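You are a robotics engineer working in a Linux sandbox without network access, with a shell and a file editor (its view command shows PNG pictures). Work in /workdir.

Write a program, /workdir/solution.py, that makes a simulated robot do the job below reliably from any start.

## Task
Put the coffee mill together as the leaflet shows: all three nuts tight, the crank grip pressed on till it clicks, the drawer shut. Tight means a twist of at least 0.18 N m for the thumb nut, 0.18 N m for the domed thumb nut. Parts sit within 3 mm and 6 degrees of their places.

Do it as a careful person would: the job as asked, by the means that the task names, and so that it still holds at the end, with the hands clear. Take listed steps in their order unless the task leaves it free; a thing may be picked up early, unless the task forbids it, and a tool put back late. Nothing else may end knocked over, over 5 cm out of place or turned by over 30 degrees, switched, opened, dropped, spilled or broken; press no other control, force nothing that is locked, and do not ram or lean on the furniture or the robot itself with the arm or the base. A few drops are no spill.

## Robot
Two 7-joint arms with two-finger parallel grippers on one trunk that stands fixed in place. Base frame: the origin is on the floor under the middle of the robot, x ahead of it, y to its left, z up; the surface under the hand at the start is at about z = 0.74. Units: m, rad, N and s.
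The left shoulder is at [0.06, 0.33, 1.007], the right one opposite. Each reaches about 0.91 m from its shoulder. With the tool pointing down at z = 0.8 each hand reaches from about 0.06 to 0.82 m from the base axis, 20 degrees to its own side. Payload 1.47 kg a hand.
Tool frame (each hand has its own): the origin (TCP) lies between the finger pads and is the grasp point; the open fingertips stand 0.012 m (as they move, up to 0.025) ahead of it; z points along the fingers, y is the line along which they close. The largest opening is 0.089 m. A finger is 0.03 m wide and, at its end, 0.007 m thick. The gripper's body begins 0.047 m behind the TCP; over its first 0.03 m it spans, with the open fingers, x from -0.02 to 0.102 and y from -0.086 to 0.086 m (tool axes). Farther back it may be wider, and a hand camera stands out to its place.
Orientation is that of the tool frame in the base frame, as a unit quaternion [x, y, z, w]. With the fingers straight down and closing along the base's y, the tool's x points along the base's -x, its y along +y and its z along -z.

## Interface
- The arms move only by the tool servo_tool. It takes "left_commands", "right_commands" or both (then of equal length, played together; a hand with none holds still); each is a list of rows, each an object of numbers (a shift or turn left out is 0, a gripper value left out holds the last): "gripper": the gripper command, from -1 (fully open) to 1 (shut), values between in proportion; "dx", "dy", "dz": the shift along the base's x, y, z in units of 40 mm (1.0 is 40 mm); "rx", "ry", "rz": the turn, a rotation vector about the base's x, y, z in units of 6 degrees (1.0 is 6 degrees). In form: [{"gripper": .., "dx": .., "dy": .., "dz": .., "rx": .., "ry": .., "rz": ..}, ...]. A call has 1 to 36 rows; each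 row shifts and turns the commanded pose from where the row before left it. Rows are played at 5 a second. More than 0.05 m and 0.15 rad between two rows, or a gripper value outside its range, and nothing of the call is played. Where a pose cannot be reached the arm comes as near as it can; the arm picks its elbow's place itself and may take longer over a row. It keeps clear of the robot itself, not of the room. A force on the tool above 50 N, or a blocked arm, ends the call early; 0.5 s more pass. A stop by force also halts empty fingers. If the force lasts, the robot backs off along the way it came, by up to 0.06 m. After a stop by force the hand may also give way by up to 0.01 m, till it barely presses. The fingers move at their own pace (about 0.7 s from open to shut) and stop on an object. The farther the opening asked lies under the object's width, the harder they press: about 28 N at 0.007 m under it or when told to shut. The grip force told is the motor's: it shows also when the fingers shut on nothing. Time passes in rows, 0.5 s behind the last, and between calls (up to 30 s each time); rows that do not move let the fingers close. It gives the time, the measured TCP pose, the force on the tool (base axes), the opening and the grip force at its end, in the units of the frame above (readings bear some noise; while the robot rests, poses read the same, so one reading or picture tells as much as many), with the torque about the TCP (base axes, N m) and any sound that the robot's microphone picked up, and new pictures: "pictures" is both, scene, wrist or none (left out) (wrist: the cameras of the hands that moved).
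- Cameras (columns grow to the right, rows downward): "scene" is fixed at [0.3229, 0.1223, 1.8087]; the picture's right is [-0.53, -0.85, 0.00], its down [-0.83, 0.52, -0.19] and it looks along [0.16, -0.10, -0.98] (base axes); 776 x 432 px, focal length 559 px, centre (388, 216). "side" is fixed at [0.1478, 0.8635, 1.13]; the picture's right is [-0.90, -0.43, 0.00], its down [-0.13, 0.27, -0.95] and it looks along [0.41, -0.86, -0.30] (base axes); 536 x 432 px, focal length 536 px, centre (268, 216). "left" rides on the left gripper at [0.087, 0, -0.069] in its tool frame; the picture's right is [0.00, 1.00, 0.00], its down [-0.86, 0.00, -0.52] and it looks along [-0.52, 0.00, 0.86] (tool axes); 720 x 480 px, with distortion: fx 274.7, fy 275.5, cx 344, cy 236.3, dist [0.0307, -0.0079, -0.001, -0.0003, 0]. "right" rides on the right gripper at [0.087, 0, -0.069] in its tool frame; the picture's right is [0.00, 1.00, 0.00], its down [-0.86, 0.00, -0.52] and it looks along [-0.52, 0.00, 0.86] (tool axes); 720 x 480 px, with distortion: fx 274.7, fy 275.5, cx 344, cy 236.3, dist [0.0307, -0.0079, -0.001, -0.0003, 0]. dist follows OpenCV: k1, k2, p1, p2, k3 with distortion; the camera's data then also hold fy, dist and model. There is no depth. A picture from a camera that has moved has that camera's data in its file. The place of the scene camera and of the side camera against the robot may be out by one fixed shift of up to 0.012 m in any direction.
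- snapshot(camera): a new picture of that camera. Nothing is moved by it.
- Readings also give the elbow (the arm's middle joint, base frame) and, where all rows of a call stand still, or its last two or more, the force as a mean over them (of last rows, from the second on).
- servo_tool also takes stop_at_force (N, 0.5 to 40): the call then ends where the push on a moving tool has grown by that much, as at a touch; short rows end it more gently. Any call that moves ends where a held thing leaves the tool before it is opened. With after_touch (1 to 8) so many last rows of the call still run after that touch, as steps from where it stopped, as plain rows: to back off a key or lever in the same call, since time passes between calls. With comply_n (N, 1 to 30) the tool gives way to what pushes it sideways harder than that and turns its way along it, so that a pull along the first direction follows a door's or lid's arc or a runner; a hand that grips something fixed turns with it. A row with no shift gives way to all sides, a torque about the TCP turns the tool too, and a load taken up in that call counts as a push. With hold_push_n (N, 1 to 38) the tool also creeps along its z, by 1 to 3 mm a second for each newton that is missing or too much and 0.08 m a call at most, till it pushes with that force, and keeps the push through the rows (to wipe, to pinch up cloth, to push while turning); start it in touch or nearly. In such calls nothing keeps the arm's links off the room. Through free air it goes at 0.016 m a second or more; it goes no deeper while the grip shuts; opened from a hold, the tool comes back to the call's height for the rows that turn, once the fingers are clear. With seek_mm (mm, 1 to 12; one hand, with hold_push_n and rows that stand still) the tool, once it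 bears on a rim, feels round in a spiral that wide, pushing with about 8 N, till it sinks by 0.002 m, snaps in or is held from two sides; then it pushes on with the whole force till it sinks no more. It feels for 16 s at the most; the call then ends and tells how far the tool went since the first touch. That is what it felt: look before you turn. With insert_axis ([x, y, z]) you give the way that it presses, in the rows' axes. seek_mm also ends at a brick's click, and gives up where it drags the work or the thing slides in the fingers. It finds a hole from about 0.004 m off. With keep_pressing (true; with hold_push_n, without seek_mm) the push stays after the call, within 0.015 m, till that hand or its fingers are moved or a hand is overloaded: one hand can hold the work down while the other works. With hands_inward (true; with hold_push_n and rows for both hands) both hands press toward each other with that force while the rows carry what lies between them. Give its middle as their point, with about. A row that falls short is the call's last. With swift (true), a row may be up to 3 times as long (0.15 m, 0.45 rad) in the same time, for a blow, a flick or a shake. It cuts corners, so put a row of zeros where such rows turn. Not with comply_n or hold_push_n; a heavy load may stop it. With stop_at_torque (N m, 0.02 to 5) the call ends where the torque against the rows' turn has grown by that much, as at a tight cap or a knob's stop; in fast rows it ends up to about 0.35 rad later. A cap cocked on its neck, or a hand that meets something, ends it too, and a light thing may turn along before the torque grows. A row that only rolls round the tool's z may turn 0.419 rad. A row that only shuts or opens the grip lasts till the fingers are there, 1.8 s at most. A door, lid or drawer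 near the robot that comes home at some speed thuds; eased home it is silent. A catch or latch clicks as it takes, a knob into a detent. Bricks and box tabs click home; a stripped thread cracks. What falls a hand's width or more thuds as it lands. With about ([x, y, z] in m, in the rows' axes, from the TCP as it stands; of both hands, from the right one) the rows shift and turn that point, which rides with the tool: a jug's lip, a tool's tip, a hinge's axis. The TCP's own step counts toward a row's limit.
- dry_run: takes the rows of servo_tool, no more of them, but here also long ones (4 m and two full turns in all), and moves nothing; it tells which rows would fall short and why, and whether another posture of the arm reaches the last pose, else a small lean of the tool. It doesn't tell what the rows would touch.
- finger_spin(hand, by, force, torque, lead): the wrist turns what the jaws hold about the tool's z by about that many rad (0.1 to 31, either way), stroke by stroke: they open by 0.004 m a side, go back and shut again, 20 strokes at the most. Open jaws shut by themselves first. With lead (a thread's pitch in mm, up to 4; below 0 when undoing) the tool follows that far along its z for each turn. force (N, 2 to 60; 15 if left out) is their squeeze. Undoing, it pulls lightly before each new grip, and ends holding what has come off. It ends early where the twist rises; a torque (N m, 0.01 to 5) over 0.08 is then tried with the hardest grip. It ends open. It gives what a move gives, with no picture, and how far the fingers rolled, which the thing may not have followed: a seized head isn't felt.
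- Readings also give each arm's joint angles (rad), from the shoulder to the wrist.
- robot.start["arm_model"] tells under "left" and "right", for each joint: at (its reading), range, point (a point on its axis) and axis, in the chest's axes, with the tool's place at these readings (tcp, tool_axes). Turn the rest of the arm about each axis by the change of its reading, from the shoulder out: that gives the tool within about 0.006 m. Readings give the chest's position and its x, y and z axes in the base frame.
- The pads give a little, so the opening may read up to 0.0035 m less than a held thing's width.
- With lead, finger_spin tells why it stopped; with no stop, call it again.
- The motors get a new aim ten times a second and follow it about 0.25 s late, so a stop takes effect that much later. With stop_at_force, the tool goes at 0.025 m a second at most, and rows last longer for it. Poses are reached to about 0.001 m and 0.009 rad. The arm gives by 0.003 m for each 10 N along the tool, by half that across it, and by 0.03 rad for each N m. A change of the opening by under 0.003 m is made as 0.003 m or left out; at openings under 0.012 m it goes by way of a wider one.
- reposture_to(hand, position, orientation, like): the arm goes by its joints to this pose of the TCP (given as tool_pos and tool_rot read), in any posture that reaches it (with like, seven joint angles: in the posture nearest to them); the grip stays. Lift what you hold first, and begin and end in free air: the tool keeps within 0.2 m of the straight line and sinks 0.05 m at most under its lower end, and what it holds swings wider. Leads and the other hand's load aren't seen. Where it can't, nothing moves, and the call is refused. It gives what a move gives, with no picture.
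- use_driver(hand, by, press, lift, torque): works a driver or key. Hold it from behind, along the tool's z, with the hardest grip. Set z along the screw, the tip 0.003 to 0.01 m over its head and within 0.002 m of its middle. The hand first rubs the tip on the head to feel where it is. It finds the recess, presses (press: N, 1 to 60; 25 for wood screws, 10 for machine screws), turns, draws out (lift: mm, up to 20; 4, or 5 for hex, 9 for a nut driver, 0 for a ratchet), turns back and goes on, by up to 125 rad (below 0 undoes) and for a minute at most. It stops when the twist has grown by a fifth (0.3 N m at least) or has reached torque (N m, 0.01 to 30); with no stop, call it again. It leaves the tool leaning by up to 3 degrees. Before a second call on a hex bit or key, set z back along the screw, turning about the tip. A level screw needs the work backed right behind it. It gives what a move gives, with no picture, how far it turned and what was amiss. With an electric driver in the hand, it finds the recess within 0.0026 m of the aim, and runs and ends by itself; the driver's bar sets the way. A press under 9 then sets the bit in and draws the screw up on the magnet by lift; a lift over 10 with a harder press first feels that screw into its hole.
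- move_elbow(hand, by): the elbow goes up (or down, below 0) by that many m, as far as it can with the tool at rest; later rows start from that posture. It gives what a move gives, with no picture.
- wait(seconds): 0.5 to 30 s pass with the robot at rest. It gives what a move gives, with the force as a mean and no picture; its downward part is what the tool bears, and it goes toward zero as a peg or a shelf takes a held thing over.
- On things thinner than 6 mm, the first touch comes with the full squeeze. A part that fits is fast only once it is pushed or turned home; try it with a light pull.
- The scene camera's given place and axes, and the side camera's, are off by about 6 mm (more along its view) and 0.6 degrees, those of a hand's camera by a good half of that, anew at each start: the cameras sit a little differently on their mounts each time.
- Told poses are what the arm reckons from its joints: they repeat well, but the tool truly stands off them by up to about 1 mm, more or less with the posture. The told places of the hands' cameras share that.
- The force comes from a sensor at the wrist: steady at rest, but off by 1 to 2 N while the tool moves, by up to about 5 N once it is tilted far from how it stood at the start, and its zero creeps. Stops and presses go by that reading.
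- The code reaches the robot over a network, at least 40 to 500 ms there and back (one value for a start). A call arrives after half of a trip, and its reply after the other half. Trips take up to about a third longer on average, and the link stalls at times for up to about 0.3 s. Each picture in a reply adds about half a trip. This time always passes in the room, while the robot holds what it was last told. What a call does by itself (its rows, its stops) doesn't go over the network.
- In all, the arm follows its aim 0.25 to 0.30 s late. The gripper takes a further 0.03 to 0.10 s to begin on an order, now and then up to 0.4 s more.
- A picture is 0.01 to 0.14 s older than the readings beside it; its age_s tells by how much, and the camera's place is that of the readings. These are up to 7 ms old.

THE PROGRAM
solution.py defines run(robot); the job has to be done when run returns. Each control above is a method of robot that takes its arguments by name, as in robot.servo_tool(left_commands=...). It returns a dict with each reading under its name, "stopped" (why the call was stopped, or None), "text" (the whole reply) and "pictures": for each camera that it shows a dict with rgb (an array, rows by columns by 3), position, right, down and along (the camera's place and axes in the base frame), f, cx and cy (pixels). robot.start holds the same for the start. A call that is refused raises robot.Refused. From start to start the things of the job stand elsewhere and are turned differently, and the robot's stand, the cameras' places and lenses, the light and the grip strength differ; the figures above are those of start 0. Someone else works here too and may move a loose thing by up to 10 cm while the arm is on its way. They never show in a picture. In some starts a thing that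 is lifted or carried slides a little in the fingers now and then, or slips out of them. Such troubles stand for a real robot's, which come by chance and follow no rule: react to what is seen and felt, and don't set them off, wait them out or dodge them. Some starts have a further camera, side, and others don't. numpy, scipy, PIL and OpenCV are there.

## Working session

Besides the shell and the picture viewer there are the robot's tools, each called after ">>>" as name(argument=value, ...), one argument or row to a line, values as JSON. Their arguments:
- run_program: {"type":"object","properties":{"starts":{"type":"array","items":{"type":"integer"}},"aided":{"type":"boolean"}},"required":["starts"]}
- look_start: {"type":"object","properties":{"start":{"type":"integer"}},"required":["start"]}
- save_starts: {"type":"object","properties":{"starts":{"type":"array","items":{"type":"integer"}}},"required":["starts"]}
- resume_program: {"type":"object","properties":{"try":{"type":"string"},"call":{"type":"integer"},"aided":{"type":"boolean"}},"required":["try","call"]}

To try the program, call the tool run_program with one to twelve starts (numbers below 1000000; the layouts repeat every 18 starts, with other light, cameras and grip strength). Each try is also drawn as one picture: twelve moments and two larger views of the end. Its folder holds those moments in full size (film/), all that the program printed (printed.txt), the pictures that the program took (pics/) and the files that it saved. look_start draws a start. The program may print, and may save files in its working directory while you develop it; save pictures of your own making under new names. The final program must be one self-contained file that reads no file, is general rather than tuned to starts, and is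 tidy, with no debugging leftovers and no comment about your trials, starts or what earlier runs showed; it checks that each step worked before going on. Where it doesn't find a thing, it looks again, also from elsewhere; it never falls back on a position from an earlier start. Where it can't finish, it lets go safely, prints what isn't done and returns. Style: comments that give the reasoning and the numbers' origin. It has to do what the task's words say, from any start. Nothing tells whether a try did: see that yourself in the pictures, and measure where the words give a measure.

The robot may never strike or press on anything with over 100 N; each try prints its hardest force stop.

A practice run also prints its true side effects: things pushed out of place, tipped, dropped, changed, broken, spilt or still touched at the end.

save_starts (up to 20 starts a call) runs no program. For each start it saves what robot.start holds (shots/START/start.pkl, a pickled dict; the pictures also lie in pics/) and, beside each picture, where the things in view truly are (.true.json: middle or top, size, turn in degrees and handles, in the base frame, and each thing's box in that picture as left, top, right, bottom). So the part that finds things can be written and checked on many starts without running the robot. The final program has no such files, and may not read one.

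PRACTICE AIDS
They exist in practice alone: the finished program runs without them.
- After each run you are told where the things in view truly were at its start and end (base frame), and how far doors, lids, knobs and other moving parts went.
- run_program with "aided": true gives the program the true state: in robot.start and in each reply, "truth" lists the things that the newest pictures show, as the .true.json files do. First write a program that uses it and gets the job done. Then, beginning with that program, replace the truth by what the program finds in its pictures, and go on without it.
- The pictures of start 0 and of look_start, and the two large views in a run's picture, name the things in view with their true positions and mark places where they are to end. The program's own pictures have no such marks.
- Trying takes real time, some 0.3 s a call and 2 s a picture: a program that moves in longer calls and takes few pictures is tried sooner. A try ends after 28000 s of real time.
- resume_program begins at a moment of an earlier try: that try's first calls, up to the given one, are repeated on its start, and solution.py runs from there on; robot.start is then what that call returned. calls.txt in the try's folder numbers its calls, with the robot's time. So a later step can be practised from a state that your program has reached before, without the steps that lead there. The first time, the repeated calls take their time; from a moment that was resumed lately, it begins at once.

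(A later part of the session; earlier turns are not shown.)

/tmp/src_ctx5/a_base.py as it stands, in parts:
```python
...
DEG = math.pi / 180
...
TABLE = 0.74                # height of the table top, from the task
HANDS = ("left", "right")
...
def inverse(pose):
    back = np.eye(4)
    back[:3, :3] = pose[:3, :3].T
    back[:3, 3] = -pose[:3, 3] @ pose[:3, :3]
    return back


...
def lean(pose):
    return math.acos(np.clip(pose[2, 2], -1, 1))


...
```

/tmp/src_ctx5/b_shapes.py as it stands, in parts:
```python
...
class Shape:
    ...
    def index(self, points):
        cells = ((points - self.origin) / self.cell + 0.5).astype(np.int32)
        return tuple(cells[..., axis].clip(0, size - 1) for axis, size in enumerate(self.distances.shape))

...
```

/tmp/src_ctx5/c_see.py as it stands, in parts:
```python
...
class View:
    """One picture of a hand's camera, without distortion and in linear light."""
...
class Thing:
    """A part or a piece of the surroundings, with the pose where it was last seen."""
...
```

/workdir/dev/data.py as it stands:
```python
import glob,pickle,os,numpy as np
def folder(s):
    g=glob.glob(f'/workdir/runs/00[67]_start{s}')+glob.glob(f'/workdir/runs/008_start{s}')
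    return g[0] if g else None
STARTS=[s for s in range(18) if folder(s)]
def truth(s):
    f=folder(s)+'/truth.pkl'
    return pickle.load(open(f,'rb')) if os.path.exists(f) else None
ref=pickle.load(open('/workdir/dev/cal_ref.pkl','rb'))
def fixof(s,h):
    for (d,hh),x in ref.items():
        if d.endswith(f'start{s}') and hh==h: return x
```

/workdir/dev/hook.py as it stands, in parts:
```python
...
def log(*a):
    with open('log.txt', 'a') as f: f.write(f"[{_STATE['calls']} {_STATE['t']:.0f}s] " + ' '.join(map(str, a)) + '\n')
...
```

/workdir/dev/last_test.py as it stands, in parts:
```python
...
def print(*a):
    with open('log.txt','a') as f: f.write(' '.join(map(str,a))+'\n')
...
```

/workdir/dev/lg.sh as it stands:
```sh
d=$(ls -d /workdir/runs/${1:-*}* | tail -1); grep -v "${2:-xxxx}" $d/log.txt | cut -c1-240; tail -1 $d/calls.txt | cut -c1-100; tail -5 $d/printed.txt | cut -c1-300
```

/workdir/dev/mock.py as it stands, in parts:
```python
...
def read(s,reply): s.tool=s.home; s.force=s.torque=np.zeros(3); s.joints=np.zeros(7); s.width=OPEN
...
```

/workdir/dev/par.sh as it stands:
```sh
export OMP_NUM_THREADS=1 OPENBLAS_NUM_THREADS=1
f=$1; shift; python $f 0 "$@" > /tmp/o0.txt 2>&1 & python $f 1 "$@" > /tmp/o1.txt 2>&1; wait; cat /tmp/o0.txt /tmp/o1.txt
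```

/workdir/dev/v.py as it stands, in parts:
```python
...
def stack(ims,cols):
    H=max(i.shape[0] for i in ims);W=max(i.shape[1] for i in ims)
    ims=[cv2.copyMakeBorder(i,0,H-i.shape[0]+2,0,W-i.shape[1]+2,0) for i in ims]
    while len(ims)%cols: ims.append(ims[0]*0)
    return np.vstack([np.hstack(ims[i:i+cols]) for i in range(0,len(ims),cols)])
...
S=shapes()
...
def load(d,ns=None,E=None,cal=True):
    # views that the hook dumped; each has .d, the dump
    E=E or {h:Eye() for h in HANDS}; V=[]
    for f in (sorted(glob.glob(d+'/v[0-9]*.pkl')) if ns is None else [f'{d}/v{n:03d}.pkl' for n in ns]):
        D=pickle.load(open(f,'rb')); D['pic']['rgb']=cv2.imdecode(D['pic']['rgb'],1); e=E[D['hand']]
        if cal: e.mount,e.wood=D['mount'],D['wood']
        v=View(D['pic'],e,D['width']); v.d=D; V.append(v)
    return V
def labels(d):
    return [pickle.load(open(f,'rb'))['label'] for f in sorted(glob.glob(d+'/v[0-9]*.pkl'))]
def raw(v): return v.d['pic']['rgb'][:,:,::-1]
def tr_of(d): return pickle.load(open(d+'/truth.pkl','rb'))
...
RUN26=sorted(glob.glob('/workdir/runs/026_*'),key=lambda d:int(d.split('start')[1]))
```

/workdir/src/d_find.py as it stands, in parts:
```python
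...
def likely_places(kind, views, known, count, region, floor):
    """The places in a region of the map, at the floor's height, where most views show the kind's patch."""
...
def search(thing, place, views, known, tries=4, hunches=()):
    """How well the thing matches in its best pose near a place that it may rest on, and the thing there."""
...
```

```bash
cd /workdir; d=runs/028_start0; grep -A12 "stop_at_torque True" $d/log.txt | grep -v "seated\|STEP\|close\|plan\|picked\|sight" | cut -c1-120 | head -50; echo; sed -n '/^\[931 /,/screwed/p' $d/log.txt | cut -c1-120 | tail -9; sed -n 203,214p $d/calls.txt | cut -c1-200; echo ----; sh dev/lg.sh 028_start10 "\.  False\|\. stop_at_torque False" | sed 's/lean 0\/0//g' | cut -c1-200 | sed -n '/STEP 4/,$p'
```

```text
[385 628s]     . stop_at_torque True [-0.6 -0.4 -0.4] z 860.9 F [-0.7 -0.5  0.4] Tz -0.07 w 24.8
[390 632s]     .  False [ 0.  -0.1  0.1] z 862.1 F [ 1.1 -0.2  0. ] Tz 0.3 w 24.5
[391 634s]   screwed
[427 691s]   work_in True [-0.4 -0.2 -3.3] F [-0.6 -1.4 -1.4]
[434 703s]   stroke 75
[617 911s]     . stop_at_torque True [-0.6  0.7 -0.1] z 861.2 F [0.3 0.  0.2] Tz -0.07 w 24.5
[622 917s]     .  False [ 0.   0.1 -0.1] z 861.2 F [ 0.9 -0.7  0.5] Tz 0.26 w 24.5
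[623 917s]     .  False [0. 0. 0.] z 861.2 F [-0.7 -0.5  1.6] Tz 0.29 w 24.5
[624 918s]   screwed
[657 977s]   work_in True [-0.2 -0.4 -0.4] F [ 0.3 -0.1  0.7]
--
[931 1418s]     . stop_at_torque True [ 0.8  0.3 -0.2] z 942.8 F [0.1 0.5 0. ] Tz -0.13 w 24.1
[939 1426s]     .  False [ 0.3 -0.1 -0.1] z 942.6 F [0.7 0.  2.4] Tz 0.06 w 24.8
[940 1427s]     .  False [0.1 0.2 0. ] z 942.6 F [1.2 0.3 0.2] Tz 0.01 w 24.5
[941 1428s]     .  False [0.1 0.  0. ] z 942.6 F [ 1.1  0.6 -0.1] Tz 0.05 w 24.5
[942 1429s]     .  False [0.  0.1 0.2] z 942.8 F [0.8 0.3 0. ] Tz 0.07 w 24.5
[943 1430s]     .  False [-0.5  0.2  0. ] z 942.8 F [ 2.4 -0.6 -0.2] Tz 0.11 w 24.5
[944 1430s]     .  False [0.1 0.  0. ] z 942.8 F [ 2.4 -1.  -0.3] Tz 0.13 w 24.5
[945 1431s]     .  False [0.2 0.  0. ] z 942.8 F [ 1.6 -0.4 -0.3] Tz 0.15 w 24.1
[946 1432s]     .  False [ 0.3 -0.1  0. ] z 942.8 F [ 1.2 -0.4 -0.4] Tz 0.17 w 24.1
[947 1433s]     .  False [-0.3  0.1  0. ] z 942.8 F [ 2.4 -1.  -0.3] Tz 0.2 w 24.1
[948 1434s]     .  False [ 0.  -0.2  0. ] z 942.8 F [ 2.6 -0.9 -0.2] Tz 0.2 w 24.5
[949 1434s]     .  False [ 0.3 -0.2  0. ] z 942.8 F [ 1.6 -0.6 -0.2] Tz 0.22 w 24.5
[950 1435s]     .  False [-0.5  0.1  0. ] z 942.8 F [ 3.1 -1.6 -0.1] Tz 0.26 w 24.5

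[943 1430s]     .  False [-0.5  0.2  0. ] z 942.8 F [ 2.4 -0.6 -0.2] Tz 0.11 w 24.5
[944 1430s]     .  False [0.1 0.  0. ] z 942.8 F [ 2.4 -1.  -0.3] Tz 0.13 w 24.5
[945 1431s]     .  False [0.2 0.  0. ] z 942.8 F [ 1.6 -0.4 -0.3] Tz 0.15 w 24.1
[946 1432s]     .  False [ 0.3 -0.1  0. ] z 942.8 F [ 1.2 -0.4 -0.4] Tz 0.17 w 24.1
[947 1433s]     .  False [-0.3  0.1  0. ] z 942.8 F [ 2.4 -1.  -0.3] Tz 0.2 w 24.1
[948 1434s]     .  False [ 0.  -0.2  0. ] z 942.8 F [ 2.6 -0.9 -0.2] Tz 0.2 w 24.5
[949 1434s]     .  False [ 0.3 -0.2  0. ] z 942.8 F [ 1.6 -0.6 -0.2] Tz 0.22 w 24.5
[950 1435s]     .  False [-0.5  0.1  0. ] z 942.8 F [ 3.1 -1.6 -0.1] Tz 0.26 w 24.5
[951 1436s]   screwed
203 422.5 s servo_tool
204 428.3 s servo_tool
205 429.1 s servo_tool
206 429.9 s servo_tool
207 430.7 s servo_tool
208 431.5 s servo_tool
209 434.9 s servo_tool
210 435.7 s servo_tool
211 436.6 s servo_tool
212 437.4 s servo_tool
213 438.2 s servo_tool
214 439.2 s servo_tool
----
[233 543s] STEP 4 fit the hopper cpu 232
[239 558s]   close hopper 0.51 err [ 0.6  0.3 -1.2]  yaw -179.9
[240 558s]   plan hopper r t0 s89 > r t0 s-51 0+1+0
[248 577s]   picked w 22.0 F [ 0.3  0.  -1.6]
[251 583s]   sight held 0.46 [-0.2  0.1 -0.4] [ 0.1 -0.6 -0.1] err [ 0.9  0.4 -0.1] lean 1/1 yaw 0.5 | base err [0.7 0.1 0.1]  yaw 0.1 rel [ 0.2  0.3 -0.2]
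[254 587s]   sight held 0.46 [-0.2  0.1 -0.5] [ 0.  -0.6  0. ] err [ 0.4  0.1 -0.2] lean 0/1 yaw -0.2 | base err [ 0.8 -0.2  0.1]  yaw 0.2 rel [-0.3  0.3 -0.3]
[259 599s]     . stop_at_force True [  0.4  -0.2 -68. ] z 882.9 F [ 0.4  0.1 -1. ] Tz 0.0 w 22.0
[259 599s]   work_in True [ 0.2 -0.  -0.2] F [ 0.4  0.1 -1. ]
[265 611s]   seated True hopper err [ 0.8  0.3 -0.1]  yaw 0.1 | mill err [0.8 0.1 0.1]  yaw 0.1
[265 611s] STEP 5 screw a thumb nut on cpu 242
[272 629s]   close nut 0.54 err [-0.1  0.8 -0.2] 
[273 629s]   plan nut l t0 s-70 > l t0 s-71 1+1+0
[283 647s]   picked w 24.4 F [ 0.  -0.1 -0.7]
[284 648s]    ! servo_tool {'stopped': 'stopped in row 5 (left hand): the held thing left the tool; the commanded pose is now the measured one', 'stopped in row 5 (left hand)': 'the held thing left th
[284 648s] TROUBLE in line_up stopped in row 5 (left hand): the held thing left the tool; the commanded pose is now the measured one
[299 678s]   seated False nut [0.4305 0.2506 0.7479] lean 0 | mill [0.4459 0.0331 0.7909] lean 0
[308 695s]   close nut 0.02 [0.4312 0.2446 0.759 ] lean 130
[317 716s]   close nut 0.40 [0.3993 0.2114 0.7474] lean 180
[317 716s] TROUBLE in fetch there is no place to set the nut down
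[334 754s]   seated False nut [0.3993 0.2114 0.7474] lean 180 | mill [0.4475 0.0347 0.7907] lean 0
[343 771s]   close nut 0.41 [0.3992 0.2109 0.7474] lean 180
[343 771s] TROUBLE in fetch there is no place to set the nut down
[360 811s]   seated False nut [0.3992 0.2109 0.7474] lean 180 | mill [0.4472 0.0342 0.7911] lean 0
[369 828s]   close nut 0.41 [0.3991 0.2108 0.7472] lean 180
[369 828s] TROUBLE in fetch there is no place to set the nut down
[384 868s]   seated False nut [0.3991 0.2108 0.7472] lean 180 | mill [0.4466 0.0353 0.7908] lean 0
[393 886s]   close nut 0.43 [0.3993 0.2111 0.7475] lean 180
[393 886s] TROUBLE in fetch there is no place to set the nut down
[408 923s]   seated False nut [0.3993 0.2111 0.7475] lean 180 | mill [0.4465 0.0346 0.7912] lean 0
[417 939s]   close nut 0.43 [0.3989 0.211  0.7472] lean 180
[417 939s] TROUBLE in fetch there is no place to set the nut down
[417 939s] GAVE UP it went wrong six times
[424 954s] END cpu 283
424 953.8 s servo_tool
Trouble: there is no place to set the nut down
Trouble: there is no place to set the nut down
Trouble: there is no place to set the nut down
Trouble: there is no place to set the nut down
gave up screw a thumb nut on
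```

```bash
cd /workdir; sh dev/lg.sh 028_start3 "\.  False\|\. stop_at_torque False\|since the fir" | sed 's/lean 0\/0//g' | cut -c1-170 | sed -n '/STEP 5/,$p' | head -64; echo ------;  sh dev/lg.sh 028_start1 "\.  False\|\. stop_at_torque False" | sed 's/lean 0\/0//g' | cut -c1-200 | sed -n '/STEP 3/,/STEP 4/p'
```

```text
[289 619s] STEP 5 screw a thumb nut on cpu 210
[298 639s]   close nut 0.63 err [-1.2 -0.3 -0.1] 
[299 639s]   plan nut l t0 s4 > l t0 s-73 1+1+0
[305 652s]   picked w 24.8 F [-0.1  0.1 -0.9]
[308 658s]   sight held 0.45 [-1.5  0.3  2. ] [ 0.1 -0.3  0. ] err [-1.   3.  -2.8]  | base err [-1.4  1.1 -0.3]  yaw 0.8 rel [ 0.4  1.9 -2.5]
[311 662s]   sight held 0.47 [-0.6  0.3  0.8] [ 0.   0.4 -0. ] err [-1.   2.4 -0.9] lean 1/0 | base err [-1.4  1.3 -0.7]  yaw 0.7 rel [ 0.4  1.1 -0.3]
[316 667s]     . stop_at_force True [ 0.9  0.6 -9.2] z 867.1 F [-0.1  0.4  0.1] Tz 0.0 w 24.8
[317 673s]     . seek_mm,hold_push_n,insert_axis True [-0.2  0.  -3.6] z 863.5 F [ 1.5 -0.2  0.7] Tz -0.02 w 24.8
[318 675s]     . stop_at_force True [0. 0. 0.] z 863.5 F [0.5 0.2 0.6] Tz -0.02 w 24.8
[318 675s]   work_in True [ 0.3  0.3 -0.5] F [0.5 0.2 0.6]
[325 686s]   seated True nut err [-1.6  0.7 -1.1]  | mill err [-1.6  1.5 -0.6]  yaw 0.5
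[325 686s]   stroke 75
[510 901s]     . stop_at_torque True [-0.2  0.  -0.2] z 861.4 F [ 0.1  0.3 -0.3] Tz -0.08 w 24.8
[518 908s]   screwed
[524 919s]   seated True nut err [-0.9  0.6 -1.1]  | mill err [-0.6  2.  -0.7]  yaw 0.2
[524 919s] STEP 6 screw a thumb nut on cpu 215
[532 936s]   close nut 0.61 err [-1.9 -0.1 -0.2] 
[533 936s]   plan nut l t0 s30 > l t0 s47 1+1+0
[541 950s]   picked w 24.8 F [ 0.2  0.2 -0.6]
[544 954s]   sight held 0.53 [-0.   0.1  0.6] [-0.1  1.8  0. ] err [-2.5  0.  -1.1] lean 2/1 | base err [-1.   0.2 -0.7]  yaw 0.1 rel [-1.4 -0.1 -0.3]
[550 960s]   sight held 0.55 [-0.1  0.2  0.7] [-0.1  1.9  0. ] err [-2.   0.3 -0.8] lean 0/2 | base err [-1.9  0.1 -1.1]  yaw 0.1 rel [-0.   0.2  0.3]
[555 966s]     . stop_at_force True [  0.3  -0.5 -12.5] z 864.8 F [ 0.2 -0.1 -0.2] Tz 0.01 w 24.8
[555 966s]   work_in True [-0.1 -0.2 -0.1] F [ 0.2 -0.1 -0.2]
[562 977s]   seated True nut err [-1.6  0.5 -0.9]  | mill err [-2.2 -0.6 -1.3]  yaw 0.0
[562 977s]   stroke 75
[760 1206s]     . stop_at_torque True [ 0.4  0.7 -0.1] z 861.4 F [-0.3  0.6  0.1] Tz 0.04 w 24.8
[777 1220s]   screwed
[783 1231s]   seated True nut err [-2.   0.3 -0.9]  | mill err [-1.5 -0.5 -1.4]  yaw 0.1
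[783 1231s] STEP 7 fit the bush cpu 221
[791 1244s]   close bush 0.34 err [ 409.2 -283.3    3.4] lean 92/0
[791 1244s] TROUBLE in fetch there is no place to set the bush down
[805 1285s]   seated False bush err [ 409.2 -283.3    3.4] lean 92/0 | mill err [-1.2  0.  -1.2]  yaw 0.1
[813 1300s]   close bush 0.27 err [ 407.6 -293.2   -4.7] lean 90/0
[821 1318s]   close bush 0.25 err [ 370.9 -261.3    0.9] lean 102/0
[829 1337s]   close bush 0.23 err [ 429.2 -215.9    5.5] lean 38/0
[829 1337s] TROUBLE in look_round no hand can get a look at the bush
[829 1337s] TROUBLE in look_round no hand can get a look at the bush
[837 1357s]   close bush 0.04 err [ 327.7 -231.6   -2.4] lean 91/0
[837 1357s] TROUBLE in look_round no hand can get a look at the bush
[837 1357s] TROUBLE in look_round no hand can get a look at the bush
[837 1357s] TROUBLE in look_round no hand can get a look at the bush
[843 1380s]   close bush 0.07 err [  13.1 -601.8    0.3] lean 84/0
[849 1396s]   close bush 0.16 err [   0.2 -603.2    1. ] lean 90/0
[858 1419s]   close bush 0.03 err [ 342.8 -235.8    5. ] lean 70/0
[858 1419s] TROUBLE in locate the bush can't be found
[872 1456s]   seated False bush err [ 344.9 -225.9   13.1] lean 97/0 | mill err [-1.  -0.1 -1.6]  yaw 0.1
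[881 1475s]   close bush -0.06 err [ 340.4 -236.9    1.1] lean 17/0
[889 1494s]   close bush 0.07 err [ 326.9 -203.2   -4. ] lean 48/0
[897 1513s]   close bush 0.25 err [ 427.1 -214.8    7.4] lean 36/0
[897 1513s] TROUBLE in look_round no hand can get a look at the bush
[897 1513s] TROUBLE in look_round no hand can get a look at the bush
[897 1513s] TROUBLE in look_round no hand can get a look at the bush
[905 1545s]   close bush 0.08 err [   0.2 -600.9    1.7] lean 81/0
[911 1562s]   close bush 0.15 err [   4.4 -606.9    3.7] lean 45/0
[919 1584s]   close bush 0.08 err [ 139.6 -855.8   -6.8] lean 10/0
[956 1664s]   close bush 0.06 err [ 173.2 -846.7   -4.3] lean 50/0
[963 1681s]   close bush 0.03 err [ 113.3 -914.3   -5.7] lean 90/0
[971 1698s]   close bush 0.09 err [  34.4 -811.7    2.5] lean 90/0
[971 1698s] TROUBLE in locate the bush can't be found
[986 1731s]   seated False bush err [  33.1 -812.    -2.8] lean 37/0 | mill err [-1.   0.7 -1.9]  yaw 0.0
[995 1750s]   close bush 0.13 err [  37.  -817.3    2.6] lean 45/0
[1002 1775s]   close bush 0.12 err [   2.8 -606.4    1.2] lean 90/0
[1010 1796s]   close bush 0.03 err [ 137.1 -843.5   -7.9] lean 1/0
[1019 1814s]   close bush 0.06 err [ 164.9 -840.5   -4.7] lean 98/0
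------
[193 460s] STEP 3 fit the ring cpu 227
[201 480s]   close ring 0.66 err [-0.4  0.8 -0.2] lean 11/11
[204 490s]   plan ring r t20 s-9 > r t30 s7 1+3+2
[217 506s]   picked w 49.6 F [ 0.4  0.6 -0.2]
[220 511s]   sight held 0.41 [0.1 0.2 0.5] [-0.1 -0.6 -0.4] err [ 0.9  0.6 -0.3] lean 1/1 | base err [0.6 0.4 0.1]  yaw 0.0 rel [ 0.2  0.2 -0.3]
[223 518s]   sight held 0.34 [ 0.1  0.3 -0.1] [-0.2 -1.6 -0.8] err [0.5 0.1 0.1] lean 1/1 | base err [0.8 0.4 0.4]  yaw 0.0 rel [-0.3 -0.3 -0.3]
[225 520s]     . stop_at_force True [ 0.5 -0.1 -2.1] z 869.9 F [0.1 0.5 0.6] Tz -0.04 w 49.6
[226 529s]    ! servo_tool {'stopped': 'stopped in row 3 (right hand): it sank and bears again, or is held from two sides; the commanded pose is now the measured one', 'the right tool went since the f
[226 529s]     . seek_mm,hold_push_n,insert_axis True [ -0.8  -1.1 -12.4] z 857.5 F [0.1 0.1 1.8] Tz -0.05 w 49.6
[227 530s]     . stop_at_force True [0.3 0.8 0. ] z 857.5 F [0.  0.2 1.3] Tz -0.05 w 49.6
[227 530s]   work_in True [-0.  -0.1  1.3] F [0.  0.2 1.3]
[233 543s]   seated True ring err [-0.6  0.1  0.1]  | mill err [0.3 0.  0.1]  yaw 0.2
[233 543s] STEP 4 fit the hopper cpu 232
```

```bash
cd /workdir; for s in 0 3; do d=runs/028_start$s; ls -l --time-style=full-iso $d/v000.pkl $d/state*.pkl $d/log.txt $d/film.png | awk '{print substr($7,1,8), $9}' | sed 's/runs.028_//' | tr '\n' ' '; echo; ls $d/v*.pkl | wc -l; done; ls -l --time-style=full-iso runs/028_start{1,10}/log.txt | awk '{print $7}'; du -sh runs; df -h /workdir | tail -1; grep -n "survey" runs/028_start3/log.txt | cut -c1-700;  sh dev/lg.sh 028_start1 "\.  False\|\. stop_at_torque False" | grep -n "STEP\|TROUB" | cut -c1-100 | head -20
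```

```text
00:00:00 start0/film.png 10:11:02 start0/log.txt 09:25:31 start0/state01.pkl 09:27:04 start0/state02.pkl 09:28:17 start0/state03.pkl 09:29:43 start0/state04.pkl 09:31:12 start0/state05.pkl 09:40:17 start0/state06.pkl 09:48:04 start0/state07.pkl 09:49:18 start0/state08.pkl 09:51:29 start0/state09.pkl 09:53:15 start0/state10.pkl 10:03:22 start0/state11.pkl 10:05:10 start0/state12.pkl 09:21:34 start0/v000.pkl 
156
00:00:00 start3/film.png 10:13:29 start3/log.txt 09:31:13 start3/state01.pkl 09:32:00 start3/state02.pkl 09:33:13 start3/state03.pkl 09:34:27 start3/state04.pkl 09:35:59 start3/state05.pkl 09:45:56 start3/state06.pkl 09:53:59 start3/state07.pkl 09:21:34 start3/v000.pkl 
315
10:18:16.757163894
09:42:20.869681192
3.0G	runs
/dev/vda        252G  4.5G   77G   6% /
13:[147 370s] survey body [603.  98. 791.] | hopper [ 541. -295.  772.] | leaflet [817.  32. 873.] | big board [ 522. -203.  747.] | small board [565. 366. 741.] | drawer [624. 410. 768.] | ring [576. -43. 758.] | washer [ 575. -167.  752.] | nut [506. 384. 755.] | nut [574. 281. 755.] | crank [ 454. -279.  764.] | spindle [464. -32. 808.] | grip [ 446. -192.  765.] | dome [500. 441. 752.] | bush [904. 156. 757.] cpu 185
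1:[0 0s] STEP 0 find the parts cpu 6
5:[48 142s] STEP 1 stand the body ready cpu 116
10:[68 176s] TROUBLE in put stopped in row 1 (left hand): the held thing left the tool; the commande
20:[153 374s] STEP 2 fit the spindle cpu 216
32:[193 460s] STEP 3 fit the ring cpu 227
44:[233 543s] STEP 4 fit the hopper cpu 232
53:[265 611s] STEP 5 screw a thumb nut on cpu 242
58:[284 648s] TROUBLE in line_up stopped in row 5 (left hand): the held thing left the tool; the com
62:[317 716s] TROUBLE in fetch there is no place to set the nut down
65:[343 771s] TROUBLE in fetch there is no place to set the nut down
68:[369 828s] TROUBLE in fetch there is no place to set the nut down
71:[393 886s] TROUBLE in fetch there is no place to set the nut down
74:[417 939s] TROUBLE in fetch there is no place to set the nut down
```

```bash
cd /workdir; cat > dev/lg.sh <<'EOF'
d=/workdir/runs/$1; grep -v "${2:-\.  False\|\. stop_at_torque False\|since the fir}" $d/log.txt | sed 's/lean 0\/0//g; s/  */ /g' | cut -c1-${W:-190}
EOF
sh dev/lg.sh 028_start3 | head -14; echo; sh dev/lg.sh 028_start10 | head -20; echo;  sh dev/lg.sh 028_start1 | sed -n '/STEP 3/,/STEP 4/p'; sh dev/lg.sh 028_start1 | grep "STEP\|TROUB\|plan\|stroke\|fork" | head -60
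```

```text
[0 0s] STEP 0 find the parts cpu 6
[35 102s] close bush 0.17 err [ 3.5 -603.5 1.2] lean 20/0
[43 120s] close bush 0.06 err [ -60. -656.7 1.7] lean 52/0
[51 144s] close bush 0.18 err [ 3.4 -602.8 -0.3] lean 20/0
[58 165s] close bush 0.06 err [ 108.1 -921.5 -4.2] lean 50/0
[66 182s] close bush 0.04 err [ 200.8 -816.7 -3.3] lean 52/0
[75 199s] close bush 0.04 err [ 141.9 -929.2 -5.5] lean 90/0
[112 287s] close bush 0.02 err [ 345.8 -233.5 3.6] lean 87/0
[122 314s] close bush 0.05 err [ 137.6 -839.1 -4.2] lean 50/0
[130 332s] close bush 0.02 err [ 8.9 -799.5 10.8] lean 54/0
[139 350s] close bush 0.05 err [ 157.4 -874.9 -4.2] lean 50/0
[147 370s] close bush 0.33 err [ 403.9 -286.9 3.3] lean 92/0
[147 370s] survey body [603. 98. 791.] | hopper [ 541. -295. 772.] | leaflet [817. 32. 873.] | big board [ 522. -203. 747.] | small board [565. 366. 741.] | drawer [624. 410. 768.] | ring [5
[147 370s] STEP 1 stand the body ready cpu 185

[0 0s] STEP 0 find the parts cpu 6
[38 117s] close nut 0.29 err [ 0. 1. -0.4] lean 90/90
[48 142s] close grip 0.39 err [ 0.6 0.7 -0.5] 
[48 142s] survey body [553. 67. 791.] | hopper [ 518. -324. 772.] | leaflet [769. -7. 875.] | big board [ 490. -235. 747.] | small board [519. 291. 742.] | drawer [476. 380. 771.] | ring [60
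[48 142s] STEP 1 stand the body ready cpu 116
[53 160s] mill [552.9 67.6] err [-0.1 0.6 0.2] yaw 0.3
[54 160s] plan body l t0 s20 > l t0 s-58 0+0+1
[67 176s] picked w 45.2 F [-0.1 0.2 -1.1]
[68 176s] ! servo_tool {'stopped': 'stopped in row 1 (left hand): the held thing left the tool; the commanded pose is now the measured one', 'stopped in row 1 (left hand)': 'the held thing l
[68 176s] TROUBLE in put stopped in row 1 (left hand): the held thing left the tool; the commanded pose is now the measured one
[112 295s] close nut 0.33 err [ 0.3 0.5 -0.2] lean 90/90
[121 313s] close grip 0.40 err [ 0.5 0.8 -0.6] 
[121 313s] survey body [550. 57. 791.] | hopper [ 518. -324. 771.] | leaflet [773. -7. 871.] | big board [ 490. -235. 747.] | small board [519. 291. 743.] | drawer [475. 380. 771.] | ring [6
[126 326s] mill [550.6 57.5] err [ 0.6 0.5 -0. ] yaw 0.1
[129 336s] plan body l t0 s24 > l t0 s-58 1+1+0
[141 351s] picked w 46.8 F [ 0.1 -0.3 -8.1]
[146 360s] . stop_at_force True [ -0.4 -0.8 -25.9] z 840.0 F [-0.6 0. -6.6] Tz 0.0 w 46.8
[148 364s] put [445. 34. 740.] lean 0 held 0.49 [0.1 0.1 0.5] [0.5 0. 0.8]
[153 374s] mill [446. 33.9] err [-0. 0.9 -0. ] yaw -0.1
[153 374s] STEP 2 fit the spindle cpu 216

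[99 227s] STEP 3 fit the ring cpu 93
[105 240s] close ring 0.69 err [ 0.6 0.4 -0.8] 
[108 250s] plan ring r t30 s-1 > r t30 s-0 1+3+2
[118 264s] picked w 50.4 F [ 0. 0.4 -0.9]
[121 269s] sight held 0.38 [-0.2 -0.1 -0.4] [-0.3 -0.6 -0.6] err [-0.6 -0.3 0.8] lean 1/0 | base err [-0.6 -0.8 0.4] yaw -0.4 rel [0. 0.5 0.4]
[124 276s] sight held 0.36 [-0.2 0. -0.6] [-0.4 -0.9 -1. ] err [-0.5 -0.6 1. ] lean 1/1 | base err [-0.8 -0.6 1.3] yaw -0.4 rel [ 0.3 -0.1 -0.2]
[127 279s] . stop_at_force True [ 0. 0.5 -1.4] z 870.3 F [0. 0. 0.5] Tz 0.0 w 50.4
[128 296s] . seek_mm,hold_push_n,insert_axis False [-0.1 1.6 0.2] z 870.5 F [ 0.1 -0.2 2.8] Tz -0.01 w 50.4
[128 296s] work_in False [ 0.3 2. 14.2] F [ 0.1 -0.2 2.8]
[131 299s] sight held 0.41 [-0.1 -0. -0.3] [-0.4 -0.5 -0.9] err [ 0.1 -0.7 0.7] lean 1/1 | base err [-0.7 -1.1 1.4] yaw -0.3 rel [ 0.8 0.3 -0.7]
[137 308s] sight held 0.37 [-0. 0.1 -0.6] [-0.5 -0.7 -1.2] err [-0.4 -1.3 0.9] lean 0/1 | base err [-0.4 -1.1 1.5] yaw -0.3 rel [-0. -0.1 -0.6]
[139 311s] . stop_at_force True [ 0.9 0.2 -1.5] z 870.0 F [-0.1 -0.1 0.4] Tz 0.0 w 50.4
[140 328s] . seek_mm,hold_push_n,insert_axis False [0.1 1.6 0.1] z 870.1 F [ 0.2 -0.3 2.6] Tz 0.0 w 50.4
[140 328s] work_in False [ 0.7 1.9 13.6] F [ 0.2 -0.3 2.6]
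[143 331s] sight held 0.43 [-0.2 -0. -0.3] [-0.5 -0.5 -1. ] err [-0.9 -1.1 0.6] lean 0/1 | base err [-0.9 -1.1 1.6] yaw -0.3 rel [-0.1 0.1 -1. ]
[149 340s] sight held 0.35 [-0.1 0.1 -0.8] [-0.5 -1.1 -1.3] err [-0.7 -0.6 0.8] lean 0/1 | base err [-0.8 -1. 1.6] yaw -0.3 rel [ 0.1 0.4 -0.8]
[154 345s] . stop_at_force True [ 0.7 0.1 -2.2] z 870.3 F [-0.3 -0.2 0.4] Tz 0.01 w 50.4
[155 362s] . seek_mm,hold_push_n,insert_axis False [0. 1. 0.] z 870.3 F [-0.5 0.1 2.4] Tz -0.02 w 50.4
[155 362s] work_in False [ 0.4 2. 13.8] F [-0.5 0.1 2.4]
[155 362s] TROUBLE in mount the ring doesn't go on
[170 404s] sight held 0.41 [-0.1 0.1 -0.5] [-0.5 -0.6 -1.2] err [-0.7 -0.5 0.8] lean 1/1 | base err [-0.8 -0.8 1.1] yaw -0.3 rel [ 0.1 0.3 -0.4]
[173 410s] sight held 0.34 [-0.1 0.2 -0.7] [-0.5 -1. -1.5] err [-0.2 -0.7 0.8] lean 1/1 | base err [-0.8 -0.6 1.3] yaw -0.4 rel [ 0.6 -0.1 -0.5]
[178 416s] . stop_at_force True [0.4 0.7 0.1] z 870.2 F [0.2 0.2 0.4] Tz 0.02 w 50.4
[179 433s] . seek_mm,hold_push_n,insert_axis False [-0.4 1.1 -0.1] z 870.1 F [ 0.2 -0.2 2.6] Tz 0.0 w 50.4
[179 433s] work_in False [-0.5 1.7 14.6] F [ 0.2 -0.2 2.6]
[182 436s] sight held 0.40 [-0.1 -0. -0.5] [-0.4 -0.4 -0.7] err [-0.4 -0.4 0.9] lean 0/1 | base err [-0.9 -1.1 1.5] yaw -0.3 rel [ 0.5 0.7 -0.6]
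[186 443s] sight held 0.35 [-0.1 0.1 -0.7] [-0.5 -1. -1.3] err [-0.9 -1.4 1.5] lean 1/1 | base err [-0.7 -1. 1.6] yaw -0.3 rel [-0.1 -0.3 -0.1]
[188 446s] . stop_at_force True [ 0.1 0.2 -0.8] z 870.2 F [0.2 0.6 0.3] Tz -0.01 w 50.4
[189 463s] . seek_mm,hold_push_n,insert_axis False [0.1 0.9 0. ] z 870.2 F [0.5 0.2 2.6] Tz -0.01 w 50.4
[189 463s] work_in False [ 0.6 1.3 14.4] F [0.5 0.2 2.6]
[192 466s] sight held 0.37 [-0.1 0.1 -0.4] [-0.5 -0.3 -1.2] err [-0.5 -0.7 1.6] lean 1/1 | base err [-0.9 -1.2 1.7] yaw -0.3 rel [ 0.4 0.6 -0.1]
[198 474s] sight held 0.36 [-0.1 0.1 -0.6] [-0.5 -0.8 -1.2] err [-0.5 -0.5 1.6] lean 1/1 | base err [-0.6 -1. 1.8] yaw -0.3 rel [ 0.2 0.4 -0.2]
[201 478s] . stop_at_force True [ 0.8 0.3 -0.1] z 870.6 F [0.6 0.4 0.6] Tz 0.02 w 50.4
[202 495s] . seek_mm,hold_push_n,insert_axis False [-0.2 1.4 -0.1] z 870.5 F [ 0.4 -0.2 1.9] Tz 0.01 w 50.4
[202 495s] work_in False [ 0.5 1.2 14.5] F [ 0.4 -0.2 1.9]
[202 495s] TROUBLE in mount the ring doesn't go on
[220 533s] . stop_at_force True [ 0.3 0.5 -18.2] z 785.4 F [0.4 0.6 0.1] Tz -0.01 w 50.4
[222 536s] put [568. -38. 747.2] lean 0 held 0.33 [ 0.3 0.2 -1. ] [-0.5 -0.4 -1.3]
[229 552s] close ring 0.64 err [-0.5 -1.1 -0.3] 
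[231 559s] plan ring l t30 s-90 > l t30 s-36 1+3+2
[241 574s] picked w 50.4 F [ 0.1 0.4 -1. ]
[244 580s] sight held 0.63 [-1.5 -0.3 0.9] [ 0.1 0.1 -0.4] err [ 0.2 1.6 -0.2] lean 1/1 | base err [-0.2 0.3 0.7] yaw -0.5 rel [ 0.5 1.3 -0.9]
[248 587s] sight held 0.57 [-1.9 -0.3 1.4] [ 0.1 0. -0.3] err [-0.8 2.2 -0.7] lean 1/0 | base err [-0.1 0.5 0.7] yaw -0.2 rel [-0.7 1.7 -1.4]
[253 593s] . stop_at_force True [-0.3 0.1 -8.3] z 861.7 F [-0.5 0.2 0.3] Tz -0.01 w 50.4
[254 597s] . seek_mm,hold_push_n,insert_axis True [-0.3 0.2 -8. ] z 853.7 F [0.6 0.1 1.1] Tz 0.03 w 50.4
[255 598s] work_in True [-0.5 0.8 -0.1] F [ 0.4 0. -0.5]
[261 608s] seated True ring err [-0.6 0.6 -0.5] | mill err [-0.5 0.5 0.4] yaw -0.2
[261 608s] STEP 4 fit the hopper cpu 107
[0 0s] STEP 0 find the parts cpu 5
[28 59s] STEP 1 stand the body ready cpu 82
[35 108s] plan body l t0 s18 > l t0 s-58 0+0+1
[59 143s] STEP 2 fit the spindle cpu 84
[66 157s] plan spindle l t0 s4 > l t0 s30 0+0+0
[99 227s] STEP 3 fit the ring cpu 93
[108 250s] plan ring r t30 s-1 > r t30 s-0 1+3+2
[155 362s] TROUBLE in mount the ring doesn't go on
[202 495s] TROUBLE in mount the ring doesn't go on
[231 559s] plan ring l t30 s-90 > l t30 s-36 1+3+2
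[261 608s] STEP 4 fit the hopper cpu 107
[270 626s] plan hopper r t15 s75 > r t15 s-39 1+1+0
[303 689s] STEP 5 screw a thumb nut on cpu 115
[313 709s] plan nut l t0 s-9 > l t0 s-72 1+1+0
[348 761s] stroke 75
[551 1004s] STEP 6 screw a thumb nut on cpu 120
[561 1022s] plan nut l t0 s-41 > l t0 s47 0+1+0
[588 1064s] stroke 75
[817 1335s] STEP 7 fit the bush cpu 125
[826 1350s] plan bush l t20 s-8 > l t15 s-47 2+1+2
[857 1399s] STEP 8 fit the washer cpu 130
[866 1414s] plan washer l t15 s12 > l t15 s-6 4+1+3
[890 1459s] STEP 9 fit the crank cpu 137
[897 1474s] plan crank l t17 s-73 > l t15 s1 1+1+2
[925 1524s] STEP 10 fit the dome cpu 145
[934 1541s] plan dome l t0 s36 > l t0 s4 2+1+0
[969 1597s] fork r t75 s-27 [-1.06 -0.91 2.26 2.25 0.83 -0.67 0.31]
[969 1597s] stroke 120
[1121 1799s] STEP 11 press the grip on cpu 152
[1129 1819s] plan grip r t15 s-28 > r t15 s5 1+1+0
[1175 1900s] STEP 12 put the drawer in cpu 159
[1182 1915s] plan drawer l t2 s-149 > l t0 s111 2+3+0
[1198 1945s] TROUBLE in sight the body is no longer where it was
[1212 1982s] TROUBLE in sight the body is no longer where it was
[1240 2039s] plan drawer l t0 s-149 > l t0 s111 2+3+0
[1253 2072s] TROUBLE in sight the body is no longer where it was
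[1268 2108s] TROUBLE in sight the body is no longer where it was
[1296 2164s] plan drawer l t1 s-149 > l t0 s111 2+2+0
[1309 2198s] TROUBLE in sight the body is no longer where it was
[1324 2235s] TROUBLE in sight the body is no longer where it was
```

```bash
cd /workdir; cat > /tmp/a.py <<'EOF'
exec(open('/workdir/dev/v.py').read())
np.set_printoptions(precision=1,suppress=True,linewidth=200)
ims=[]
for s in (0,1,3,10):
    d=f'/workdir/runs/028_start{s}'; L=labels(d)
    ns=[i for i,l in enumerate(L) if l[0]=='sight']
    V=[v for v in load(d,ns) if v.d['held']=='ring']
    for v in (V[1],V[-1]):
        t=v.d['tool']; print(s,v.d['call'],v.d['hand'],'tool x.z',t[2,0].round(2),'grasp',inverse(v.d['grasp'])[:3,3]*1000, 'z',t[2,3]*1000)
    if s==1: ims+=[raw(V[1]),raw(V[-1])]
    if s==0:
        W=[v for v in load(d,ns) if v.d['held']=='drawer']; ims+=[raw(W[0]),raw(W[1])]
cv2.imwrite('/tmp/a.png',stack(ims,2))
EOF
python /tmp/a.py
```

```text
0 123 left tool x.z 0.51 grasp [-15.8  -0.4  32.1] z 869.7416507835361
0 123 left tool x.z 0.51 grasp [-15.8  -0.4  32.1] z 869.7416507835361
1 124 right tool x.z 0.51 grasp [-16.9  -0.1  32.3] z 870.3073550030366
1 248 left tool x.z -0.49 grasp [15.1 -0.3 33.5] z 870.0784247454758
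3 241 left tool x.z -0.5 grasp [16.5  0.3 34.5] z 871.055417559283
3 241 left tool x.z -0.5 grasp [16.5  0.3 34.5] z 871.055417559283
10 223 right tool x.z 0.51 grasp [-17.3   0.2  33.2] z 870.9541092637114
10 223 right tool x.z 0.51 grasp [-17.3   0.2  33.2] z 870.9541092637114
```

View /tmp/a.png

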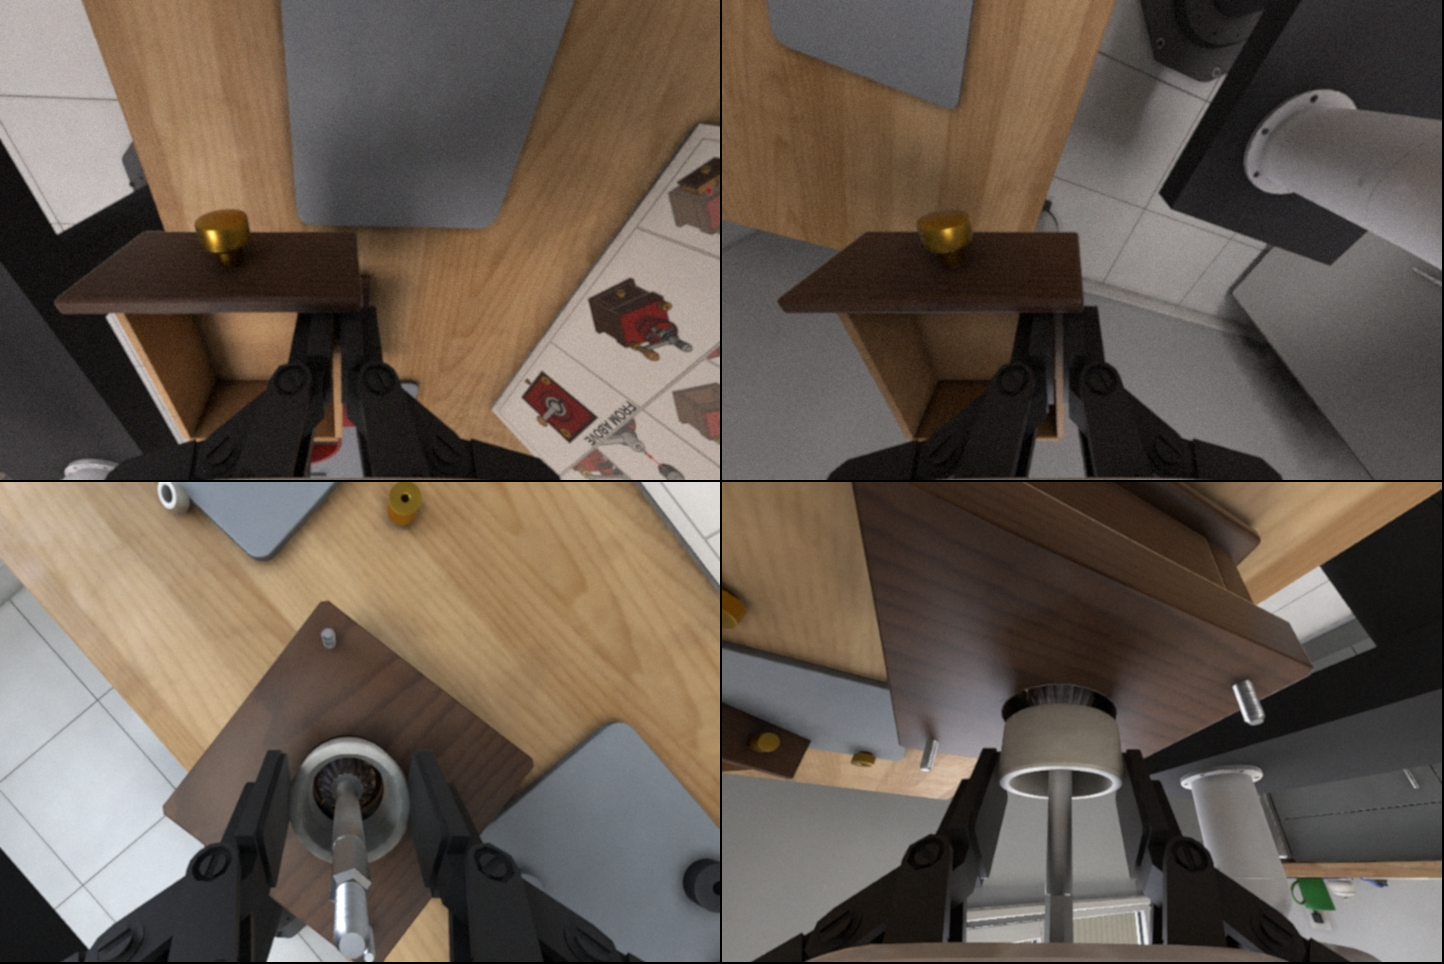

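```bash
cd /workdir; cat > /tmp/a.py <<'EOF'
exec(open('/workdir/dev/v.py').read())
np.set_printoptions(precision=1,suppress=True,linewidth=200)
for d in ('/workdir/runs/028_start3','/workdir/runs/027_start3')[int(sys.argv[1]):][:1]:
    V=load(d,range(12)); D=pickle.load(open(d+'/state01.pkl','rb'))
    for v in V: v.eye.__dict__.update(D['eyes'][HANDS.index(v.d['hand'])])
    V=[View(v.d['pic'],v.eye,v.d['width']) for v in V]
    things=[Thing(k,S[k],p) for k,p in D['things']]
    known=[t for t in things if t.kind not in('dome','bush')]
    for k in ('dome','bush'):
        th=Thing(k,S[k],np.eye(4))
        for p in likely_places(k,V,known,8,D['top'],TABLE):
            s,f=search(th,p,V,known); print(d[-10:],k,(p[:2]*1000).round(),f'{s:.2f}',(f.middle*1000).round(),round(lean(f.pose)/DEG))
    print([(t.kind,(t.middle*1000).round()) for t in things if t.kind in ('dome','bush','grip')])
EOF
sh dev/par.sh /tmp/a.py
```

```text
028_start3 dome [ 508. -161.] 0.37 [ 507. -160.  759.] 178
028_start3 dome [481. -77.] 0.00 [-0.  0. 11.] 0
028_start3 dome [499. 442.] 0.42 [500. 441. 752.] 25
028_start3 dome [619. -56.] 0.23 [610. -54. 761.] 90
028_start3 dome [502. 265.] 0.00 [-0.  0. 11.] 0
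028_start3 dome [ 604. -476.] 0.22 [ 606. -488.  753.] 48
028_start3 dome [ 607. -488.] 0.18 [ 612. -494.  752.] 94
028_start3 dome [661. 298.] 0.15 [659. 298. 757.] 25
028_start3 bush [496. 442.] 0.48 [498. 443. 753.] 1
028_start3 bush [ 505. -161.] 0.33 [ 505. -160.  766.] 26
028_start3 bush [622. -53.] 0.00 [0. 0. 6.] 0
028_start3 bush [481. -77.] 0.00 [0. 0. 6.] 0
028_start3 bush [ 517. -164.] 0.34 [ 509. -159.  762.] 22
028_start3 bush [ 607. -488.] 0.22 [ 607. -482.  757.] 51
028_start3 bush [ 637. -407.] 0.22 [ 635. -403.  748.] 7
028_start3 bush [ 649. -491.] 0.16 [ 647. -487.  750.] 54
[('grip', array([ 446., -191.,  765.])), ('dome', array([500., 441., 752.])), ('bush', array([904., 156., 757.]))]
027_start3 dome [ 508. -161.] 0.48 [ 508. -160.  759.] 0
027_start3 dome [481. -74.] 0.00 [-0.  0. 11.] 0
027_start3 dome [499. 442.] 0.42 [499. 441. 752.] 25
027_start3 dome [619. -56.] 0.22 [610. -54. 761.] 90
027_start3 dome [502. 265.] 0.00 [-0.  0. 11.] 0
027_start3 dome [ 607. -488.] 0.20 [ 605. -483.  753.] 25
027_start3 dome [ 604. -476.] 0.20 [ 605. -483.  753.] 25
027_start3 dome [658. 298.] 0.14 [660. 297. 757.] 25
027_start3 bush [499. 442.] 0.57 [498. 445. 754.] 25
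027_start3 bush [ 505. -161.] 0.32 [ 505. -160.  767.] 26
027_start3 bush [622. -53.] 0.00 [0. 0. 6.] 0
027_start3 bush [ 517. -164.] 0.31 [ 510. -159.  765.] 19
027_start3 bush [478. -74.] 0.00 [0. 0. 6.] 0
027_start3 bush [ 607. -488.] 0.21 [ 607. -481.  758.] 51
027_start3 bush [ 637. -407.] 0.20 [ 635. -402.  749.] 11
027_start3 bush [ 649. -491.] 0.17 [ 648. -487.  750.] 50
[('grip', array([ 446., -191.,  765.])), ('dome', array([ 508., -160.,  759.])), ('bush', array([498., 445., 754.]))]
```

```bash
cd /workdir; ls dev; ls runs/026_start3 | tr '\n' ' '; python - <<'EOF'
exec(open('/workdir/dev/v.py').read())
d=RUN26[3]; print(d, labels(d)); 
for n in ('all','big'):
    x=pickle.load(open(d+f'/{n}.pkl','rb')); print(type(x), x.keys() if isinstance(x,dict) else len(x))
print(tr_of(d)[0])
EOF
cat dev/par.sh; ls -t dev/*.py | head -8
```

```text
ba.py
ba2.py
ba3.py
cal_ref.pkl
cam.py
collect.py
data.py
dims.py
e1.py
e2.py
fing.py
fing2.py
hook.py
last_test.py
lay.py
lg.sh
lib0.py
lib1.py
m0.py
m1.py
mk.sh
mock.py
mont.py
par.sh
poses.pkl
rect.py
sheet.py
t1.py
t2.py
trace.py
truth.py
v.py
/workdir/runs/026_start4 ['survey', 'survey', 'survey', 'survey', 'survey', 'survey', 'survey', 'survey', 'survey', 'survey', 'survey', 'survey', ('crank', [0.561, -0.114, 0.754]), ('crank', [0.561, -0.114, 0.754]), ('crank', [0.561, -0.114, 0.754]), ('grip', [0.685, -0.08, 0.765]), ('grip', [0.685, -0.08, 0.765]), ('grip', [0.685, -0.08, 0.765]), ('washer', [0.799, -0.041, 0.749]), ('washer', [0.799, -0.041, 0.749]), ('washer', [0.799, -0.041, 0.749]), ('dome', [0.61, -0.02, 0.759]), ('dome', [0.61, -0.02, 0.759]), ('dome', [0.61, -0.02, 0.759]), ('spindle', [0.583, 0.04, 0.8]), ('spindle', [0.583, 0.04, 0.8]), ('spindle', [0.583, 0.04, 0.8]), ('body', [0.741, 0.214, 0.791]), ('body',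 [0.741, 0.214, 0.791]), ('body', [0.741, 0.214, 0.791]), ('drawer', [0.761, 0.514, 0.772]), ('drawer', [0.761, 0.514, 0.772]), ('drawer', [0.761, 0.514, 0.772])]
<class 'tuple'> 5
<class 'tuple'> 5
{'name': 'coffee mill body', 'centre': [0.741, 0.214, 0.791], 'size': [0.145, 0.145, 0.102], 'yaw': -114.0, 'tilt': 0, 'foot_top_z': [0.74, 0.842]}
export OMP_NUM_THREADS=1 OPENBLAS_NUM_THREADS=1
f=$1; shift; python $f 0 "$@" > /tmp/o0.txt 2>&1 & python $f 1 "$@" > /tmp/o1.txt 2>&1; wait; cat /tmp/o0.txt /tmp/o1.txt
dev/mock.py
dev/hook.py
dev/trace.py
dev/v.py
dev/collect.py
dev/dims.py
dev/data.py
dev/last_test.pyls: cannot access 'runs/026_start3': No such file or directory
```

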